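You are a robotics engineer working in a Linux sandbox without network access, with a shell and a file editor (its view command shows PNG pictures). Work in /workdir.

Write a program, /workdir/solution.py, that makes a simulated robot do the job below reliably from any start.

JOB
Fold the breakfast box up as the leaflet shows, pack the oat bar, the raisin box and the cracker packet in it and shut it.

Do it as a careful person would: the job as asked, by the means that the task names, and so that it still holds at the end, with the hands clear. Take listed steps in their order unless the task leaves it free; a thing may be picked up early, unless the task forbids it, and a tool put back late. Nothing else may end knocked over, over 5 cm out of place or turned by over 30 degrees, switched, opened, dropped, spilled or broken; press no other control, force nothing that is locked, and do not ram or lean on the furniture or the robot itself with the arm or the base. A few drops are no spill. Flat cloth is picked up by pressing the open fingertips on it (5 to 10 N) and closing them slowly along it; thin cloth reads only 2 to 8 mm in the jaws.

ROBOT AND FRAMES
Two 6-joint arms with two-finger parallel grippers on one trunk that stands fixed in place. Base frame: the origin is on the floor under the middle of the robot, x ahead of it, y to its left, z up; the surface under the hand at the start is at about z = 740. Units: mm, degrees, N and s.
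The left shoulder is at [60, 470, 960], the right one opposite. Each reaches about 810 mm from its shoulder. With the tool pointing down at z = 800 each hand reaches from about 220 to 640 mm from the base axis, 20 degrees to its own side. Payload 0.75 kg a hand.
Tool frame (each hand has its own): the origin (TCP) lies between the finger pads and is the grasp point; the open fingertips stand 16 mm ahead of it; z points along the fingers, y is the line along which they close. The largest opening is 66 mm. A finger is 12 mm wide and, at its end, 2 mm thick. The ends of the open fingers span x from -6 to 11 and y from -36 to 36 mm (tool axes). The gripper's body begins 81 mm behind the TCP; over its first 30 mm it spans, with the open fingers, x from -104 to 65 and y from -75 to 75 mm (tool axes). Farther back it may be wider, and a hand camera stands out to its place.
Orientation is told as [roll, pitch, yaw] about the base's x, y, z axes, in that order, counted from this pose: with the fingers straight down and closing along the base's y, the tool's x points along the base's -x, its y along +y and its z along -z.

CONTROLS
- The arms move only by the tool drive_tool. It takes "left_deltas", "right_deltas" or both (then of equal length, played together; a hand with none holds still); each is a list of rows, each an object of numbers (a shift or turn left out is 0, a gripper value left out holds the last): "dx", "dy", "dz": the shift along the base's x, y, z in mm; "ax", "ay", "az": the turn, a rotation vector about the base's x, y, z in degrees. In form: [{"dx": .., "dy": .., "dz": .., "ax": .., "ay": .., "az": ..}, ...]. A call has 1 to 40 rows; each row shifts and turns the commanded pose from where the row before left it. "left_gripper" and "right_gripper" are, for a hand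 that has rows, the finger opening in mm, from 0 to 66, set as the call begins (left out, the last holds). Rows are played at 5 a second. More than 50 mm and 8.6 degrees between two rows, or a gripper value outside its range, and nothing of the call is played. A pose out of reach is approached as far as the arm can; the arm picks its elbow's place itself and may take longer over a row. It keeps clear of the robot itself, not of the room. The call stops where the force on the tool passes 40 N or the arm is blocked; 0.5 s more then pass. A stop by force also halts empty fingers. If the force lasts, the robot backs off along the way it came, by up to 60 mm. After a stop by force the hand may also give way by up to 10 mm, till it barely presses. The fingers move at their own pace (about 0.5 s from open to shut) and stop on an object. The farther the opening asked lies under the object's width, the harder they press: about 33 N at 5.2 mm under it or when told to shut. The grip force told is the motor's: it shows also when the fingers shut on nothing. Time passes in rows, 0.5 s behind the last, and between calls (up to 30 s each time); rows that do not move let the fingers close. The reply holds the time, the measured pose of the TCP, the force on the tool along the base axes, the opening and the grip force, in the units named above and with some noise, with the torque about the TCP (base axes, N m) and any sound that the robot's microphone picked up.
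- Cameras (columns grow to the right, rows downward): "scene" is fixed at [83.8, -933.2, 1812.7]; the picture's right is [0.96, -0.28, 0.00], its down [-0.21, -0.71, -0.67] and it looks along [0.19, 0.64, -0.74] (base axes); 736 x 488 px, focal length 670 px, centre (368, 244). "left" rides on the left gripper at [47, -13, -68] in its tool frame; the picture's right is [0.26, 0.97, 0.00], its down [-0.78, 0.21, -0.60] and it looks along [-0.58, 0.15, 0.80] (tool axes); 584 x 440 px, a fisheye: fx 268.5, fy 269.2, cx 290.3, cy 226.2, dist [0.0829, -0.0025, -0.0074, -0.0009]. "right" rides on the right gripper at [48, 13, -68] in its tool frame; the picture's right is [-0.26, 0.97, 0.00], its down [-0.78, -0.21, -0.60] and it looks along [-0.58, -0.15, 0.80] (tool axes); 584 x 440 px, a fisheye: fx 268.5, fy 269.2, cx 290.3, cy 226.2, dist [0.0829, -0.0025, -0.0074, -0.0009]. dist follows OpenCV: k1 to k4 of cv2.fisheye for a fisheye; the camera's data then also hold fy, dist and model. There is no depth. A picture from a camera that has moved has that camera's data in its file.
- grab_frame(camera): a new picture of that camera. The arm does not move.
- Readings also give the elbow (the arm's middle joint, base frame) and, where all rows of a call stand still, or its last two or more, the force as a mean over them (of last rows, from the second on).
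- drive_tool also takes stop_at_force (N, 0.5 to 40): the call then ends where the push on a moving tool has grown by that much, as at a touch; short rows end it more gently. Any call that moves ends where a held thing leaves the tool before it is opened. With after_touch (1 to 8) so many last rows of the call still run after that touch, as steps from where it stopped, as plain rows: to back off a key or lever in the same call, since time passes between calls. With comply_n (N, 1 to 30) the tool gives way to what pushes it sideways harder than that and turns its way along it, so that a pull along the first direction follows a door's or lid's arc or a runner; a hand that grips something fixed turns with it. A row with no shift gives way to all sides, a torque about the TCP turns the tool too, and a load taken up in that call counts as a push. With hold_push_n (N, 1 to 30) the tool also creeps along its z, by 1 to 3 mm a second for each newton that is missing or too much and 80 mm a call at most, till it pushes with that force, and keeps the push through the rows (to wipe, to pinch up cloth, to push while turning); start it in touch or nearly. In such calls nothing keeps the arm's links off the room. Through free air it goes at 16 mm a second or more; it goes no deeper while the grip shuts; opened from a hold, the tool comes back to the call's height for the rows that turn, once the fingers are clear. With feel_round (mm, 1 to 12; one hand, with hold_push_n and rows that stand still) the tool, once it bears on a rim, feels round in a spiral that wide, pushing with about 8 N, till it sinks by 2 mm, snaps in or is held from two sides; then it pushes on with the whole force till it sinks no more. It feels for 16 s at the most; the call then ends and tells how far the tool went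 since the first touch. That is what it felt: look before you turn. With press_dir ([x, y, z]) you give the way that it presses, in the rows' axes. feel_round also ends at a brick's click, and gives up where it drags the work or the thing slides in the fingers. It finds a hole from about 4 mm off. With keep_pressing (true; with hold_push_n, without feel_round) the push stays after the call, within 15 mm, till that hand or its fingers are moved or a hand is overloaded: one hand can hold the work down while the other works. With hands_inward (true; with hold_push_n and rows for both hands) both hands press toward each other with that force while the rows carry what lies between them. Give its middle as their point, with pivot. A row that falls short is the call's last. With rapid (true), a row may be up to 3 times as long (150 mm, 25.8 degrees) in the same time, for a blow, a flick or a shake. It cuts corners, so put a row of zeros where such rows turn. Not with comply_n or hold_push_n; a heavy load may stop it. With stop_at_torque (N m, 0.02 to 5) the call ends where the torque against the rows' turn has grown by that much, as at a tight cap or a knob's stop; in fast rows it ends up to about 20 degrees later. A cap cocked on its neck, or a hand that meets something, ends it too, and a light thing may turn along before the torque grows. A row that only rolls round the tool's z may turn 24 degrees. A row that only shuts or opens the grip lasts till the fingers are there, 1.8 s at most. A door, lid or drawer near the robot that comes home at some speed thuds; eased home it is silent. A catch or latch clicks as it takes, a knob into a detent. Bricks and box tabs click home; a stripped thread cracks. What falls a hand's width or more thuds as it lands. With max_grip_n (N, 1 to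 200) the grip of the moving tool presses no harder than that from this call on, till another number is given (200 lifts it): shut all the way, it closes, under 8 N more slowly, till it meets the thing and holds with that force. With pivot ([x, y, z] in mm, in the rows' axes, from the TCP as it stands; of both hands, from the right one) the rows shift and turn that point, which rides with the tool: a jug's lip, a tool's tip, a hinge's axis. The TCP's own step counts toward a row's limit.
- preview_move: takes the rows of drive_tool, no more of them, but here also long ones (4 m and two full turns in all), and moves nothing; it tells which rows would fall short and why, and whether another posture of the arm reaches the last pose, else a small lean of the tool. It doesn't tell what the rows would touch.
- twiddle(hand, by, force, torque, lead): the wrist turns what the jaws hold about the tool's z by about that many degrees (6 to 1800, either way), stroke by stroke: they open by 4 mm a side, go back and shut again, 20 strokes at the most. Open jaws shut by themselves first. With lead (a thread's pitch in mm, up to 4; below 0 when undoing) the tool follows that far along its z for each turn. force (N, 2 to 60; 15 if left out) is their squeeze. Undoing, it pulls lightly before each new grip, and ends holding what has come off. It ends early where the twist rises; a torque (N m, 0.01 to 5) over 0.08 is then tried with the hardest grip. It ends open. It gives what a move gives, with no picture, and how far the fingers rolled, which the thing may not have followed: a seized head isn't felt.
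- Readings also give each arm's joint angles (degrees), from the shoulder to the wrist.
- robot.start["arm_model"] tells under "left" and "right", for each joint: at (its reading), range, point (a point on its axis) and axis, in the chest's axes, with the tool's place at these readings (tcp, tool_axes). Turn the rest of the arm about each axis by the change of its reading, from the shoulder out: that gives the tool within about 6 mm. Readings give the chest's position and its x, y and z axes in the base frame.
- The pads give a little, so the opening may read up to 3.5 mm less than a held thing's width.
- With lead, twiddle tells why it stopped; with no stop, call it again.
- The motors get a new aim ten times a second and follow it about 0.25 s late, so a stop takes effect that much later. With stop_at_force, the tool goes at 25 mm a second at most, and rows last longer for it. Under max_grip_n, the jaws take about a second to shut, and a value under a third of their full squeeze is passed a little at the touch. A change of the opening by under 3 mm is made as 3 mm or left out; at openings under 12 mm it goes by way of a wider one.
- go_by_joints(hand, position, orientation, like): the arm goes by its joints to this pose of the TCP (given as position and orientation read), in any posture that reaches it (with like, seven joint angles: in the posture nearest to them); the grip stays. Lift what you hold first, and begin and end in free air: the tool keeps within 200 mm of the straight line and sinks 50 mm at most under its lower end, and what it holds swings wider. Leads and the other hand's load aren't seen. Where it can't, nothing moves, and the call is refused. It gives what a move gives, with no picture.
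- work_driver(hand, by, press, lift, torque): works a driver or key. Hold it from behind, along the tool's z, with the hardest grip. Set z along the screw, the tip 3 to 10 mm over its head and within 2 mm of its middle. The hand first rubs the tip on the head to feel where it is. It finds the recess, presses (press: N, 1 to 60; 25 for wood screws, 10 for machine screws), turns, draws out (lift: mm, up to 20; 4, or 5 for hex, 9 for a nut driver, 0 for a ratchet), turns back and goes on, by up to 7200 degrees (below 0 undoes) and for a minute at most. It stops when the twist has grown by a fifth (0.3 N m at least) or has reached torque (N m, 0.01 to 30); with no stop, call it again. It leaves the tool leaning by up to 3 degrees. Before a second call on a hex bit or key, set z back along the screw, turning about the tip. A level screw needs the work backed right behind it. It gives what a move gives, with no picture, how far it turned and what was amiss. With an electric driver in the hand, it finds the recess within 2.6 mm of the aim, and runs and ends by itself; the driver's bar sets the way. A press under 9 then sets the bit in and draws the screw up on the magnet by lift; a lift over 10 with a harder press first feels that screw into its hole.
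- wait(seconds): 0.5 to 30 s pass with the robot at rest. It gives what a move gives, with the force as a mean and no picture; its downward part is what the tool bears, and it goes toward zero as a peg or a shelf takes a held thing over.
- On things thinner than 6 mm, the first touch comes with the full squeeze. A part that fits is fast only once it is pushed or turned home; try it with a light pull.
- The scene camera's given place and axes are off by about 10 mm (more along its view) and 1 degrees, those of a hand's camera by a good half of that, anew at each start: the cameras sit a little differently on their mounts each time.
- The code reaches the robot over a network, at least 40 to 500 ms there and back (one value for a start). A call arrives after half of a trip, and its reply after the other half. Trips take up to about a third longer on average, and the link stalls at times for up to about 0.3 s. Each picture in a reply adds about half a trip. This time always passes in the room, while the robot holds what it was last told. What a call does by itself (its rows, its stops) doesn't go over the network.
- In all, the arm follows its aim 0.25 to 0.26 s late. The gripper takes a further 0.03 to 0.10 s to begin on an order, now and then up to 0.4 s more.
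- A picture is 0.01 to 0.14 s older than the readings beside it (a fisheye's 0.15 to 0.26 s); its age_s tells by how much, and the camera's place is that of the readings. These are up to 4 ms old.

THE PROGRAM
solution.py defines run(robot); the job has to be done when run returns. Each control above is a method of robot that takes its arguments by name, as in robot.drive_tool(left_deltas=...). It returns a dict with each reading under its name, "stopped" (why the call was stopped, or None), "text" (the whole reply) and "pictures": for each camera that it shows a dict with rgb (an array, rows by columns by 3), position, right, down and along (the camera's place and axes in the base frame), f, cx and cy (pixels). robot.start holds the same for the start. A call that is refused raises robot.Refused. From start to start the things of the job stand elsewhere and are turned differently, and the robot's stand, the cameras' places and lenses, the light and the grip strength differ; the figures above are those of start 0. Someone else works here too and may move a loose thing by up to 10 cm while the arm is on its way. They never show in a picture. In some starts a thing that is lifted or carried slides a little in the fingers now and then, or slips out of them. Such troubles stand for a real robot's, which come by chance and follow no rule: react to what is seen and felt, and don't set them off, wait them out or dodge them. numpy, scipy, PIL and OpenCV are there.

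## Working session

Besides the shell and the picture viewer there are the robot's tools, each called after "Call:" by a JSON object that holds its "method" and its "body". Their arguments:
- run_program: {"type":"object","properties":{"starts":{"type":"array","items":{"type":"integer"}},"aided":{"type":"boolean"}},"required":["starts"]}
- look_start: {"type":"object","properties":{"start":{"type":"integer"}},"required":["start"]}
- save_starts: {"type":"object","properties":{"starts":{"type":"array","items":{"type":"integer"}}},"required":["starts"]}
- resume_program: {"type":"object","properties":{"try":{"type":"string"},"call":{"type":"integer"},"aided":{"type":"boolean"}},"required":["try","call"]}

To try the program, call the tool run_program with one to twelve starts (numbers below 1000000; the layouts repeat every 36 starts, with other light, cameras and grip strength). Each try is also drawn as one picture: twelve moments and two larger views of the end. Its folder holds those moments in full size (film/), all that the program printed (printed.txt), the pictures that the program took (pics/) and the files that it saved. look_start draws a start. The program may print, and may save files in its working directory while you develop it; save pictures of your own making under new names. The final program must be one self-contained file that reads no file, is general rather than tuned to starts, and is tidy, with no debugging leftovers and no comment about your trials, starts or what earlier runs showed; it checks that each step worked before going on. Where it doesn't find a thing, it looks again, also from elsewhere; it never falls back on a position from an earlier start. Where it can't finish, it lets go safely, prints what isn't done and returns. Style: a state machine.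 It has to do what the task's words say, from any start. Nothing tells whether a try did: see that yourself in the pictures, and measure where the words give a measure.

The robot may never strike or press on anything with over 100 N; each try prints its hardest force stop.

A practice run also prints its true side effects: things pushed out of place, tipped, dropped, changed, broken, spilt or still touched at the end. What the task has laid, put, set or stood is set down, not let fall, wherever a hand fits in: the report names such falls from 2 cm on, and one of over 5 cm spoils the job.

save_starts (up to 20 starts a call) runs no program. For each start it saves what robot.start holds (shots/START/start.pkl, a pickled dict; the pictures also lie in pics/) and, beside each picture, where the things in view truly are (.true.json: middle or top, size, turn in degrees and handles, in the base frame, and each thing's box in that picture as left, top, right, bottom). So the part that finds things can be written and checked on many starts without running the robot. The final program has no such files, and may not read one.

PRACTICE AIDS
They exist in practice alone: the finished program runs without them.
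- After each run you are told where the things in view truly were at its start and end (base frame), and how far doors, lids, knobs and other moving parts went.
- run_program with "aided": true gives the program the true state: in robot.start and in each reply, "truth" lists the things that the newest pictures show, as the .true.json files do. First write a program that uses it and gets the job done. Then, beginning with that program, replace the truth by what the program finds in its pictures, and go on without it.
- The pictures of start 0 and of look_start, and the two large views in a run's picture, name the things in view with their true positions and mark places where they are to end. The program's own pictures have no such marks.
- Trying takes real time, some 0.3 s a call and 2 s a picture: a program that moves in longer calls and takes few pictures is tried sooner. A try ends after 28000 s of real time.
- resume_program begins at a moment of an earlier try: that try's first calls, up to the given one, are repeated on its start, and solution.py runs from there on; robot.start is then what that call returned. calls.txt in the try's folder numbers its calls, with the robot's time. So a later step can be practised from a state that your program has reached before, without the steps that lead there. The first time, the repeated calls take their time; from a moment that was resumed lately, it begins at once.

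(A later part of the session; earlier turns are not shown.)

```bash
cd /workdir; sed -n 1,320p dev/job.py
```

```text
from ex import *
from util import truebox,xyyaw
OTHER={'left':'right','right':'left'}
def crease(name,station=0.):
    """frame on a crease of the flat blank: x toward the flap's edge, z up"""
    _,p,axis,_=PANELS[name]; out=np.cross(Z,axis)
    return pose(np.column_stack([out,np.cross(Z,out),Z]),np.r_[p,0]+station*abs(axis))
class Job(Rig):
    def sync(s):
        T={k:v for k,v in s.truth.items() if v['n']==s.n}
        flat={k:v for k,v in T.items() if k=='breakfast box' or (abs(v.get('now',9))<3 and v['centre'][2]<744)}
        b=s.truth['breakfast box']
        B=truebox(flat) if len(flat)>2 and 'breakfast box' in flat else on_table(*b['centre'][:2],b['yaw']-180)
        s.world.x[World.BOX]=xyyaw(B)+np.r_[s.__dict__.get('bias',[0,0]),0]
        for i,n in enumerate(HINGES,World.ANGLES.start):
            t=s.truth.get('breakfast box '+TN[n])
            if t: s.world.x[i]=t['now']
        return s.world.box()
    def st(s,tag,*names,hands=HANDS):
        s.show=hands; status(s,tag,*names)
        for h in hands:
            if s.r[h+'_gripper_force']>4: s.say('      ',h,'w',s.r[h+'_width'],s.r[h+'_gripper_force'])
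        snd=[v for k,v in s.r.items() if 'sound' in k]
        if snd and snd[0]: s.say('      SOUND',snd)
    def joints(s,h,T):
        q=s.world.readings_for(h,T,np.array([45,30,85,0,60,0.]))
        if q is None: return None
        if q[4]<0: q=q*[1,1,1,1,-1,1]+[0,0,0,180,0,180]
        q[3:]=wrap(q[3:]); return q
    def margin(s,h,Ts):
        qs=[s.joints(h,T) for T in Ts]
        if any(q is None for q in qs): return -99
        if np.abs(np.diff([q[5] for q in qs]+[qs[-1][5]])).max()>170: return -50
        return min(joint_margin(q) for q in qs)
    def route(s,h,T,height):
        a=s.goal[h]; up=a.copy(); up[2,3]=max(a[2,3],TABLE+height); over=T.copy(); over[2,3]=max(T[2,3],TABLE+height)
        qa,qb=s.joints(h,up),s.joints(h,over)
        if qa is None or qb is None: raise Unreachable(h,up,over)
        n=int(max(abs(qb-qa).max()/6,np.linalg.norm(gap(up,over)[:3])/40,np.linalg.norm(gap(up,over)[3:])/7))+1
        mid=[s.world.tool(h,qa+(qb-qa)*k/n) for k in range(1,n)]
        return ([up] if up[2,3]>a[2,3]+1 else [])+mid+[over,T]
    def travel(s,goals,height=110,grip={},**kw):
        for h in goals: s.arms[h].push=np.zeros(3)
        assert s.go({h:s.route(h,T,height) for h,T in goals.items()},grip,rest=1,free=True,turn=8,step=45,**kw)
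    def park(s,h):
        return frame([300,-300*SIDE[h],TABLE+170],-Z,Y)
    def seat(s,h,T,w,z):
        """the pose moved up or down till its lowest fingertip corner is z over the table"""
        corners=[(x,y,TIP[2]) for x in (-2,8.5) for y in (-w/2-2,w/2+2)]
        return pose(position=Z*(TABLE+z+s.dz[h]-apply(T,corners)[:,2].min()))@T
    def jaws(s,h,w,**kw):
        s.r=s.robot.drive_tool(**{h+'_deltas':[{'dx':0.0}],h+'_gripper':float(w)},**kw); s.n+=1
        for k in HANDS: s.arms[k].read(s.r)
        s.note('move',s.r)
        if s.r['stopped']: s.say('STOP',s.r['stopped']); s.resync(h)
    def press(s,h,force,tries=2):
        A=s.arms[h]
        for k in range(tries):
            miss=force-A.force[2]
            if abs(miss)<3.5: break
            s.go({h:s.goal[h]},push={h:A.push-Z*np.clip(miss,-8,12)})
    def nip(s,h,name,station,length,sign,inside=8.,roll=36,squeeze=18,lean=0):
        E=s.sync()@crease(name,station); w=min(66,length+inside+7); tilt=-np.degrees(2.6/w)
        side=Y*np.tan(np.radians(lean))*np.sign(E[:3,1]@(E[:3,3]-shoulder(h)))
        def R(z,a,w): return E@frame([-inside,0,z+s.dz[h]+5*sd(lean)],side+[sd(a),0,-cd(a)],sign*np.array([cd(a),0,sd(a)]),-sign*w/2)
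        s.travel({h:R(25,tilt,w)},grip={h:w})
        s.go({h:R(10,tilt,w)},rest=1,step=8,free=True)
        s.go({h:R(3,tilt,w)},step=5,push={h:-8*Z})
        s.go({h:[R(3,tilt,w-2),R(3,tilt,w-5)]},push={h:-15*Z},grip={h:w-4})
        s.press(h,20)
        s.jaws(h,length-8,max_grip_n=squeeze); s.st('squeeze',name,hands=[h])
        w=s.arms[h].width
        s.go({h:R(3,roll,w-2)},turn=7.5); s.st('roll',name,*(['top'] if name=='inner' else []),hands=[h])
        s.go({h:[R(12,roll,w),R(45,roll-10,w)]},grip={h:s.arms[h].width+3},push={h:0*Z},step=25)
    def holder(s,h,u,v,z,lean=30,closing=X):
        B=s.world.box()
        return s.seat(h,B@frame([u,v,z],[0,SIDE[h]*sd(lean),-cd(lean)],closing),40,z)
    def sweep(s,h,name,station,length,sign,top,hold,lean=12):
        o=OTHER[h]; E=s.sync()@crease(name,station); a0=s.world.angles()[name]
        side=E[:3,:3].T@s.world.box()[:3,1]*SIDE[h]*np.tan(np.radians(lean))*[0,1,0]
        def P(r,z,a=5): return E@frame([r,0,z+s.dz[h]+1],side+[-sd(a),0,-cd(a)],sign*X,sign*30)
        s.travel({h:P(length+10,45),o:s.holder(o,*hold,25)},grip={h:60,o:40})
        s.go({h:P(length+8,12),o:s.holder(o,*hold,12)},rest=1,step=15,free=True)
        s.go({h:P(length+5,1),o:s.holder(o,*hold,3)},push={o:-13*Z},step=6)
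        def tip(a):
            if a<=90: return length*cd(a)+1.5*sd(a)-2*cd(a), max(1,length*sd(a)-6-6*sd(a))
            r=length-9; return r*cd(a)+1.5*sd(a), 1.5+r*sd(a)-1.5*cd(a)
        def N(a): return {h:(4.5+max(0,a-130)/4)*E[:3,:3]@[-sd(a),0,cd(a)]}
        for lo,hi in [(a0,30),(30,90),(90,135),(135,155),(155,top)]:
            assert s.go({h:[P(*tip(a)) for a in np.linspace(lo,hi,int((hi-lo)/10)+2)]},push=N(hi),step=10); s.st('arc%d'%hi,name,'bear'+name[-1],hands=[h]) if hi>130 else 0
        firm(s,h,2); s.st('firm',name,'bear'+name[-1],hands=[h])
        s.go({h:[P(*tip(a)) for a in np.linspace(top,90,5)]+[P(10,length-8),P(15,length+25)]},push={h:0*Z},step=20)
        s.go({o:s.holder(o,*hold,30)},push={o:0*Z}); s.st('free',name,'bear'+name[-1])
    def doubt(s,h,z=15):
        s.arms[h].cov[2,2]+=z*z
    def drag(s,x,y,yaw,spots={'left':(0,125),'right':(0,-230)}):
        B=s.sync(); a=xyyaw(B); b=np.array([x,y,yaw])
        def P(h,c,z): return s.seat(h,frame(apply(on_table(*c),np.r_[spots[h],0]),[0,SIDE[h]*(0.4 if h=='left' else 0),-1],Y),10,z)
        s.travel({h:P(h,a,25) for h in spots},grip={h:10 for h in spots})
        s.go({h:P(h,a,10) for h in spots},rest=1,step=10,free=True)
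        kw=dict(hold_push_n=7,press_dir=[0,0,-1])
        s.go({h:P(h,a,5) for h in spots},rest=3,**kw)
        n=int(max(np.linalg.norm(b[:2]-a[:2])/8,abs(b[2]-a[2])/2))+1
        for part in (range(1,n//2+1),range(n//2+1,n+1)):
            s.go({h:[P(h,a+(b-a)*k/n,5) for k in part] for h in spots},push={h:4*unit(P(h,b,5)[:3,3]-P(h,a,5)[:3,3]) for h in spots},**kw); s.st('dragged')
        s.go({h:P(h,b,40) for h in spots},push={h:0*Z for h in spots})
        for h in spots: s.doubt(h); s.arms[h].learn()
        s.go({h:P(h,b,60) for h in spots},rest=1,free=True)
    def place(s,x,y,yaw,tol=8):
        for k in range(3):
            a=xyyaw(s.sync())
            if np.linalg.norm(a[:2]-[x,y])<tol and abs(a[2]-yaw)<2.5: return
            s.drag(x,y,yaw)
    def hold(s,h,u,v,z,lean=10,w=60):
        B=s.world.box()
        return s.seat(h,B@frame([u,v,z],[0,SIDE[h]*sd(lean),-cd(lean)],X*SIDE[h]),w,z)
    def ears(s,h,kind,top=168,r=44,hv=45,poke=False):
        o=OTHER[h]; B=s.sync(); f=-SIDE[h]
        def P(tag,a,z=24):
            k=1 if tag=='+' else -1
            u=97.5-r*sd(a)+1.5*cd(a)+8*np.clip((90-a)/25,-1,1)
            return B@frame([k*u,f*(98.2+r*cd(a)+2+1.5*sd(a)),z],[0,-f*sd(25),-cd(25)],Y)
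        s.travel({o:s.hold(o,0,-f*hv,30),h:P('-',-65,70)},grip={h:0,o:60})
        s.go({o:s.hold(o,0,-f*hv,12)},rest=1,step=15,free=True)
        s.go({o:s.hold(o,0,-f*hv,3)},push={o:-12*Z},step=6); s.st('hold')
        for tag in '-+':
            n=kind+tag; k=1 if tag=='+' else -1
            s.go({h:[P(tag,-65,70),P(tag,-65)]},rest=1,step=25,free=True); s.st('start',n,hands=[h])
            s.go({h:[P(tag,a) for a in np.linspace(-50,top,22)]},step=12); s.st('top',n,'side'+tag,hands=[h])
            s.go({h:[P(tag,a) for a in np.linspace(top,60,6)]},step=20)
            if poke:
                def Q(u,v,z=26): return B@frame([k*u-3,f*v,z],[0,-f*sd(25),-cd(25)],Y)
                s.go({h:[Q(132,122),Q(132,82),Q(105,82)]},step=15); s.st('poke',n,'side'+tag,hands=[h])
                s.go({h:[Q(125,82),Q(125,82,70)]},step=20)
            else: s.go({h:P(tag,60,70)})
            s.st('free',n,'side'+tag,hands=[h])
        s.go({o:s.hold(o,0,-f*hv,40)},push={o:0*Z})
    def poke(s,h,v):
        B=s.world.box(); f=-SIDE[h]
        for k,tag in ((-1,'-'),(1,'+')):
            def P(u,z): return B@frame([k*u,v,z],[0,-f*sd(30),-cd(30)],Y)
            s.go({h:[P(130,75),P(130,30)]},grip={h:0},step=25,free=True,rest=1)
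            s.go({h:[P(104,30)]},step=8,push={h:-k*4*B[:3,0]}); s.st('poke','side'+tag,hands=[h])
            s.go({h:[P(130,30),P(130,75)]},step=15,push={h:0*Z}); s.st('poked','side'+tag,hands=[h])
    def FP(s,v,z,lean,w,finger,u=0,side=0):
        return s.world.box()@frame([u,v,z+s.dz['left']],[np.tan(np.radians(side)),-sd(lean),-cd(lean)],[0,cd(lean),-sd(lean)],finger*w/2)
    def curl(s):
        h,o='left','right'; B=s.sync(); N=('front','top','inner'); P=s.FP
        s.travel({o:s.hold(o,0,-65,30),h:P(215,45,5,40,1)},grip={h:40,o:60})
        s.go({o:s.hold(o,0,-65,12),h:P(212,12,5,40,1)},rest=1,step=15,free=True)
        s.go({o:s.hold(o,0,-65,3),h:P(206,2,5,40,1)},push={o:-13*Z},step=6); s.st('hold',*N)
        for part,push in (([(197,12,8),(186,24,11),(170,33,14)],(-7,2)),([(150,34,18),(132,30,20)],(-4,0)),([(123,20,20),(121,13,20)],(0,-4))):
            s.go({h:[P(v,z,a,40,1) for v,z,a in part]},step=8,push={h:B[:3,:3]@np.r_[0,push]}); s.st('arc',*N,'side+',hands=[h])
        s.go({h:[P(135,30,20,40,1),P(160,45,20,40,1),P(170,70,10,40,1)]},step=15,push={h:0*Z}); s.st('free',*N,hands=[h])
    def lift(s):
        h,o='left','right'; B=s.world.box(); N=('front','top','inner'); P=s.FP
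        s.go({h:[P(153,65,0,0,0),P(155,14,0,0,0)]},step=20,rest=1,free=True)
        s.jaws(h,0,max_grip_n=200); s.st('pinch',*N,hands=[h])
        s.go({h:[P(101.6+54*cd(a)-a/20,14+54*sd(a),-a/5,0,0) for a in range(10,61,10)]},step=10,push={h:4*Z}); s.st('lifted',*N,hands=[h])
        s.go({h:[P(101.6+54*cd(a)-4,14+54*sd(a),-20,0,0) for a in (45,30)]},step=10,push={h:0*Z})
        s.jaws(h,66)
        s.go({h:[P(150,55,0,0,0)]}); s.st('free',*N,hands=[h])
    def rollover(s):
        h,o='left','right'; B=s.world.box(); N=('front','top','inner','side+','side-','fear+'); P=s.FP
        s.go({h:[P(170,45,20,66,1),P(162,12,30,66,1)]},step=15,rest=1,free=True)
        s.go({h:[P(145,15,30,66,1),P(134,21,30,66,1),P(125,30,32,66,1),P(115,37,36,66,1),P(102,41,40,66,1)]},step=8,push={h:-4*B[:3,1]}); s.st('up',*N,hands=[h])
        s.mark('up')
        for v,z,a,w,f in ((102,41,40,36,0),(113,37,35,36,0),(113,33,20,33,4),(108,29,8,27,6),(104,25,0,17,6),(102,22,0,0,4)):
            s.go({h:P(v,z,a,max(w,9),1)},grip={h:w},rest=1,step=4,turn=8,push={h:-f*Z}); s.st('w%d'%w,*N,hands=[h])
        s.jaws(h,0); s.st('pinch',*N,hands=[h]); s.mark('pinched')
        s.go({h:[P(102,18,0,9,1)]},push={h:B[:3,:3]@[0,-3,-18]},rest=2); s.st('push',*N,hands=[h])
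        s.go({h:[P(108,22,0,30,1)]},grip={h:30},push={h:0*Z},rest=2); s.st('open',*N,hands=[h])
        s.go({h:[P(125,22,0,60,1),P(125,90,0,60,1)]},grip={h:60}); s.st('free',*N,hands=[h])
    def break_top(s,short=-1):
        h,o='left','right'; B=s.sync(); N=('front','top','inner'); P=s.FP
        def arc(a,r): return 101.6+r*cd(a),1.5+r*sd(a)
        s.travel({o:s.hold(o,0,-65,30),h:P(212,40,40,40,1)},grip={h:40,o:60})
        s.go({o:s.hold(o,0,-65,12),h:P(210,12,40,40,1)},rest=1,step=15,free=True)
        s.go({o:s.hold(o,0,-65,3),h:P(204,1.5,40,40,1)},push={o:-13*Z},step=6); s.st('hold',*N)
        s.go({h:[P(v,z,40,40,1) for v,z in ((196,2),(186,6),(170,12),(153,19))]},step=8,push={h:B[:3,:3]@[0,-4,1]}); s.st('wedge',*N,hands=[h])
        s.go({h:[P(*arc(a,50),l,40,1) for a,l in ((30,38),(45,32),(60,22),(78,10))]},step=10,push={h:B[:3,:3]@[0,-3,0]}); s.st('up',*N,hands=[h])
        def C(a,l): return P(*(np.array(arc(a,48.1))+short*np.array([sd(l),cd(l)])),l,0,0)
        s.go({h:C(80,10)},grip={h:12},rest=2,push={h:0*Z}); s.st('near',*N,hands=[h])
        s.jaws(h,0,max_grip_n=200); s.st('pinch',*N,hands=[h])
        for part in (((70,8),(55,2)),((40,-8),(25,-17),(10,-25))):
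            s.go({h:[C(a,l) for a,l in part]},step=10,push={h:B[:3,:3]@[0,2,-5]}); s.st('fold',*N,hands=[h])
        s.go({h:[C(25,-15),C(38,-15)]},step=10,push={h:0*Z}); s.st('back',*N,hands=[h])
        s.go({h:[C(38,-15)]},grip={h:39},rest=2); s.st('open',*N,hands=[h])
        s.go({h:[P(128,85,-15,0,0),P(128,110,0,0,0)]}); s.st('free',*N,hands=[h])
    def ears2(s,h,kind,hv=45,z=22):
        o=OTHER[h]; B=s.sync(); f=-SIDE[h]
        def P(k,u,v,w,z=z): return B@frame([k*(u+w/2),f*v,z+s.dz[h]],[0,-f*sd(22),-cd(22)],X*SIDE[h])
        def A(k,a,w,z=z,r=36): return P(k,96.5-r*sd(a)+12*max(0,cd(a))+(6 if a<-60 else 0),98.2+r*cd(a)+6*sd(max(a,0)),w,z)
        s.travel({o:s.hold(o,0,-f*hv,30),h:A(-1,-65,0,75)},grip={h:0,o:60})
        s.go({o:s.hold(o,0,-f*hv,12)},rest=1,step=15,free=True)
        s.go({o:s.hold(o,0,-f*hv,3)},push={o:-12*Z},step=6); s.st('hold')
        for k,tag in ((-1,'-'),(1,'+')):
            n=kind+tag; N=(n,'side'+tag)
            s.go({h:[A(k,-65,0,75),A(k,-65,0)]},grip={h:0},rest=1,step=25,free=True); s.st('start',*N,hands=[h])
            s.go({h:[A(k,a,0) for a in np.linspace(-50,0,4)]},step=15); s.st('0',*N,hands=[h])
            s.go({h:[A(k,40,54)]*2+[A(k,a,54) for a in np.linspace(55,135,7)]},grip={h:54},step=15); s.st('135',*N,hands=[h])
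            s.go({h:[P(k,81,60,14)]},grip={h:14},rest=3,step=15); s.st('pinch',*N,hands=[h])
            s.go({h:[P(k,27,60,66)]*3+[P(k,36,60,66),P(k,36,70,66,75)]},grip={h:66},step=15); s.st('free',*N,hands=[h])
        s.go({o:s.hold(o,0,-f*hv,40)},push={o:0*Z})
    def top2(s,R=68):
        h,o='left','right'; B=s.sync(); N=('front','top','inner','fear+','side+'); P=s.FP; w=50
        def arc(a,r): return 101.6+r*cd(a),1.5+r*sd(a)
        s.travel({o:s.hold(o,0,-30,30,20),h:P(212,40,40,w,1)},grip={h:w,o:60})
        s.go({o:s.hold(o,0,-30,12,20),h:P(210,12,40,w,1)},rest=1,step=15,free=True)
        s.go({o:s.hold(o,0,-30,3,20),h:P(204,1.5,40,w,1)},push={o:-14*Z},step=6); s.st('hold',*N)
        s.go({h:[P(v,z,40,w,1) for v,z in ((196,2),(186,6),(172,13),(161,25))]},step=8,push={h:B[:3,:3]@[0,-4,1]}); s.st('wedge',*N,hands=[h])
        s.go({h:[P(*arc(a,r),40,w,1) for a,r in ((35,R-3),(50,R-2),(65,R-1),(80,R-1),(92,R-1))]},step=10,push={h:B[:3,:3]@[0,-6,0]}); s.st('up',*N,hands=[h])
        r=R-48
        for a,f in ((30,10),(55,10),(80,8)):
            s.go({h:[P(101.6-r*sd(a),49.6+r*cd(a),40-a/8,w,1)]},step=5,push={h:B[:3,:3]@[0,-f*cd(a),-f*sd(a)]}); s.st('top%d'%a,*N,hands=[h])
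        s.go({h:[P(100,68,35,w,1),P(135,64,35,w,1),P(185,52,30,w,1)]},step=15,push={h:0*Z}); s.st('free',*N,hands=[h])
    def inner2(s):
        h,o='left','right'; B=s.world.box(); N=('front','top','inner','fear+','side+'); P=s.FP; w=39
        s.go({h:[P(v,z,a,w,-1) for v,z,a in ((160,105,15),(160,60,38))]},rest=1,free=True)
        s.go({h:[P(v,z,a,w,-1) for v,z,a in ((140,64,38),(118,68,38),(95,67,38),(75,61,38))]},grip={h:w},step=12,push={h:B[:3,:3]@[0,-3,-2]}); s.st('in',*N,hands=[h])
        s.go({h:[P(v,z,a,w,-1) for v,z,a in ((66,47,22),)]},step=6,push={h:B[:3,:3]@[0,-1,-6]}); s.st('flat',*N,hands=[h])
        s.go({h:[P(v,z,a,w,-1) for v,z,a in ((66,30,9),)]},step=6,push={h:B[:3,:3]@[0,0,-6]}); s.st('down',*N,hands=[h])
        for k in range(2):
            if s.go({h:P(103,9,0,29,1)},grip={h:29},rest=1,step=5,push={h:-4*Z}): break
        s.st('w29',*N,hands=[h]); s.mark('low')
        for k in range(2):
            if s.go({h:P(103,9,0,9,1)},grip={h:0},rest=3,step=4,max_grip_n=200,push={h:0*Z}): break
        s.st('pinch',*N,hands=[h]); s.say(s.r['text'][:300]); s.mark('pinched')
        s.go({h:[P(103,9,0,9,1)]},rest=4); s.st('wait',*N,hands=[h])
        s.go({h:[P(113,10,0,30,1)]},grip={h:30},push={h:0*Z},rest=2); s.st('open',*N,hands=[h]); s.say(s.r['text'][:300])
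        s.go({h:[P(128,22,0,60,1),P(128,90,0,60,1)]},grip={h:60}); s.st('free',*N,hands=[h])
    def inner3(s,lean=-15):
        h,o='left','right'; B=s.world.box(); N=('front','top','inner','fear+','side+'); P=s.FP; w=39
        s.go({h:[P(v,z,a,w,-1) for v,z,a in ((160,105,15),(160,60,38))]},rest=1,free=True)
        s.go({h:[P(v,z,a,w,-1) for v,z,a in ((140,64,38),(118,68,38),(95,67,38),(75,61,38))]},grip={h:w},step=12,push={h:B[:3,:3]@[0,-3,-2]}); s.st('in',*N,hands=[h])
        s.go({h:[P(v,z,a,w,-1) for v,z,a in ((66,47,22),(66,30,5))]},step=6,push={h:B[:3,:3]@[0,0,-6]}); s.st('down',*N,hands=[h])
        s.go({h:[P(v,z,a,w,-1) for v,z,a in ((70,18,lean/2),(74,9,lean))]},step=6,push={h:B[:3,:3]@[0,1,-4]}); s.st('low',*N,hands=[h]); s.mark('low')
        T=s.goal[h]@pose(position=Y*9.5)
        for k in range(2):
            if s.go({h:T},grip={h:0},rest=4,step=10,max_grip_n=200,push={h:0*Z}): break
        s.st('pinch',*N,hands=[h]); s.say([l for l in s.r['text'].split('\n') if 'sound' in l or 'click' in l]); s.mark('pinched')
        s.go({h:T},rest=4); s.st('wait',*N,hands=[h])
        s.go({h:P(94,13,lean/2,14,-1)},rest=3); s.st('roll',*N,hands=[h]); s.say([l for l in s.r['text'].split('\n') if 'sound' in l or 'click' in l])
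        s.go({h:P(94,13,0,9,-1)},rest=3); s.st('roll',*N,hands=[h]); s.say([l for l in s.r['text'].split('\n') if 'sound' in l or 'click' in l])
        s.go({h:P(94,13,0,9,-1)},rest=6,max_grip_n=6); s.st('ease',*N,hands=[h]); s.say([l for l in s.r['text'].split('\n') if 'sound' in l or 'click' in l])
        s.go({h:[P(99,13,0,0,0)]},grip={h:30},rest=2); s.st('open',*N,hands=[h]); s.say([l for l in s.r['text'].split('\n') if 'sound' in l or 'click' in l])
        s.go({h:[P(99,22,0,0,0),P(99,90,0,0,0)]},grip={h:60}); s.st('free',*N,hands=[h])
    def heard(s): return ' '.join(l for l in s.r['text'].split('\n') if l.startswith('heard'))
    def gov(s,*a,**kw):
        for k in range(3):
            if s.go(*a,**kw) or 'left the tool' not in s.r['stopped']: return
    def nip2(s,h,name,station,L,sign,lean=0,roll=40,squeeze=17):
        E=s.sync()@crease(name,station); a0=s.world.angles()[name]
        def edge(a): return np.array([L*cd(a)+1.5*sd(a),L*sd(a)-1.5-1.5*cd(a)])
        d=min(L+2,66-7-edge(a0)[0]); w=min(66,d+edge(a0)[0]+9); tilt=-np.degrees(2.6/w) if a0<8 else 0
        side=Y*np.tan(np.radians(lean))*np.sign(E[:3,1]@(E[:3,3]-shoulder(h)))
        def R(z,a,w): return E@frame([-d,0,z+s.dz[h]+5*sd(lean)],side+[sd(a),0,-cd(a)],sign*np.array([cd(a),0,sd(a)]),-sign*w/2)
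        s.travel({h:R(25+edge(a0)[1],tilt,w)},grip={h:w})
        s.go({h:R(10,tilt,w)},rest=1,step=10,free=True)
        s.go({h:R(3,tilt,w)},step=5,push={h:-8*Z})
        s.go({h:[R(3,tilt,w-2),R(3,tilt,w-5)]},push={h:-15*Z},grip={h:w-4})
        s.press(h,20)
        s.jaws(h,0,max_grip_n=squeeze); s.st('squeeze d=%d'%d,name,hands=[h])
        w=s.arms[h].width; d0=d; t=max(edge(a0)[1],0)+2
        def width(l):
            x=(t+d*sd(l))/L
            return w-(L*cd(a0)+d)+L*np.sqrt(1-x*x)+d*cd(l) if x<0.8 else 13
        s.gov({h:[R(3,l,width(l)-2) for l in np.linspace(tilt,roll,7)[1:]]},turn=7.5,rest=3); s.st('roll w%d'%width(roll),name,hands=[h])
        w=s.arms[h].width
        if w<30: s.go({h:[R(3,roll,w)]},rest=2); s.st('more',name,hands=[h]); w=s.arms[h].width
        s.gov({h:[R(12,roll,w),R(50,roll-10,w)]},grip={h:w+4},push={h:0*Z},step=25)
    def flap(s,h,name,station,L,sign,lean=0):
        for k in range(6):
            s.nip2(h,name,station,L,sign,lean); s.look(h); s.st('after',name,hands=[])
            if ang(s,name)>85.5: return
    def crimp(s,h,name,station,L,sign,lean=0,roll=42,top=160,dmax=40):
        E=s.sync()@crease(name,station); a0=s.world.angles()[name]
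        def edge(a): return np.array([L*cd(a)+1.5*sd(a),L*sd(a)-1.5-1.5*cd(a)])
        ex=max(edge(a0)[0],2); d=min(dmax,66-6-ex); w=min(66,d+ex+10)
        side=Y*np.tan(np.radians(lean))*np.sign(E[:3,1]@(E[:3,3]-shoulder(h)))
        def R(z,a,w): return E@frame([-d,0,z+s.dz[h]+5*sd(lean)],side+[sd(a),0,-cd(a)],sign*np.array([cd(a),0,sd(a)]),-sign*w/2)
        a1=0 if a0<55 else 20
        s.travel({h:R(18+edge(a0)[1],a1,w)},grip={h:w})
        s.go({h:R(12,a1,w)},rest=1,step=15,free=True)
        s.go({h:R(3,a1,w)},step=5,push={h:-15*Z}); s.press(h,18); s.st('down d=%d'%d,name,hands=[h])
        def span(th,a): return (edge(th)+[d,0])@[cd(a),sd(a)]
        w=span(a0,a1); t=(edge(a0)+[d,0])@[-sd(a1),cd(a1)]
        steps=[(a1,w-2)]
        if a0<55:
            for a in (roll/3,roll*2/3,roll):
                th=np.arange(a0,120); k=np.argmax([(edge(x)+[d,0])@[-sd(a),cd(a)]>=t for x in th]+[True]); steps.append((a,span(th[min(k,len(th)-1)],a)-3))
        else: steps.append((roll,span(max(a0,80),roll)-3))
        last=(d*sd(top)+1)/cd(top-90-roll)-3
        n=int((steps[-1][1]-last)/9)+1
        steps+=[(roll,x) for x in np.linspace(steps[-1][1],last,n+1)[1:]]
        for a,w in steps:
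            s.gov({h:R(3,a,w+2)},grip={h:max(w,0) if w>12 else 0},max_grip_n=200,turn=7.5); s.st('a%d w%d'%(a,w),name,hands=[h])
            if w<=12: break
        s.gov({h:R(3,roll,30)},grip={h:30},push={h:-8*Z}); s.st('w30',name,hands=[h])
        s.gov({h:R(6,25,56)},grip={h:56},push={h:0*Z}); s.st('w56',name,hands=[h])
        s.go({h:R(55,15,56)}); s.look(h); s.st('after',name,hands=[])
    def crimp2(s,h,name,station,L,sign,lean=0,roll=42,squeeze=16,d=19):
        E=s.sync()@crease(name,station); A=s.arms[h]
        side=Y*np.tan(np.radians(lean))*np.sign(E[:3,1]@(E[:3,3]-shoulder(h)))
        def R(z,a,w): return E@frame([-d,0,z+s.dz[h]+5*sd(lean)],side+[sd(a),0,-cd(a)],sign*np.array([cd(a),0,sd(a)]),-sign*w/2)
        def st(t): s.st(t,name,hands=[h])
        w=66; tilt=-2.3
        s.travel({h:R(25,tilt,w)},grip={h:w})
        s.go({h:R(10,tilt,w)},rest=1,step=15,free=True)
        s.go({h:R(3,tilt,w)},step=5,push={h:-8*Z})
        s.go({h:[R(3,tilt,w-2),R(3,tilt,w-5)]},push={h:-15*Z},grip={h:w-4}); s.press(h,20)
        s.jaws(h,38,max_grip_n=squeeze); st('squeeze'); w=A.width
        s.gov({h:[R(3,12,w-2),R(3,24,w-4)]}); st('roll')
        s.gov({h:R(3,24,63)},grip={h:63}); st('open')
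        s.gov({h:R(3,0,61)}); st('back')
        s.jaws(h,38,max_grip_n=squeeze); st('squeeze'); w=A.width
        s.gov({h:[R(3,14,w-3),R(3,28,w-9),R(3,roll,41)]},turn=7.5); st('roll')
        for w in (30,21,13,0):
            s.gov({h:R(3,roll,max(w+2,8))},grip={h:w},max_grip_n=200); st('w%d'%w)
        s.gov({h:R(3,roll,16)},grip={h:16},push={h:-3*Z}); st('w16')
```

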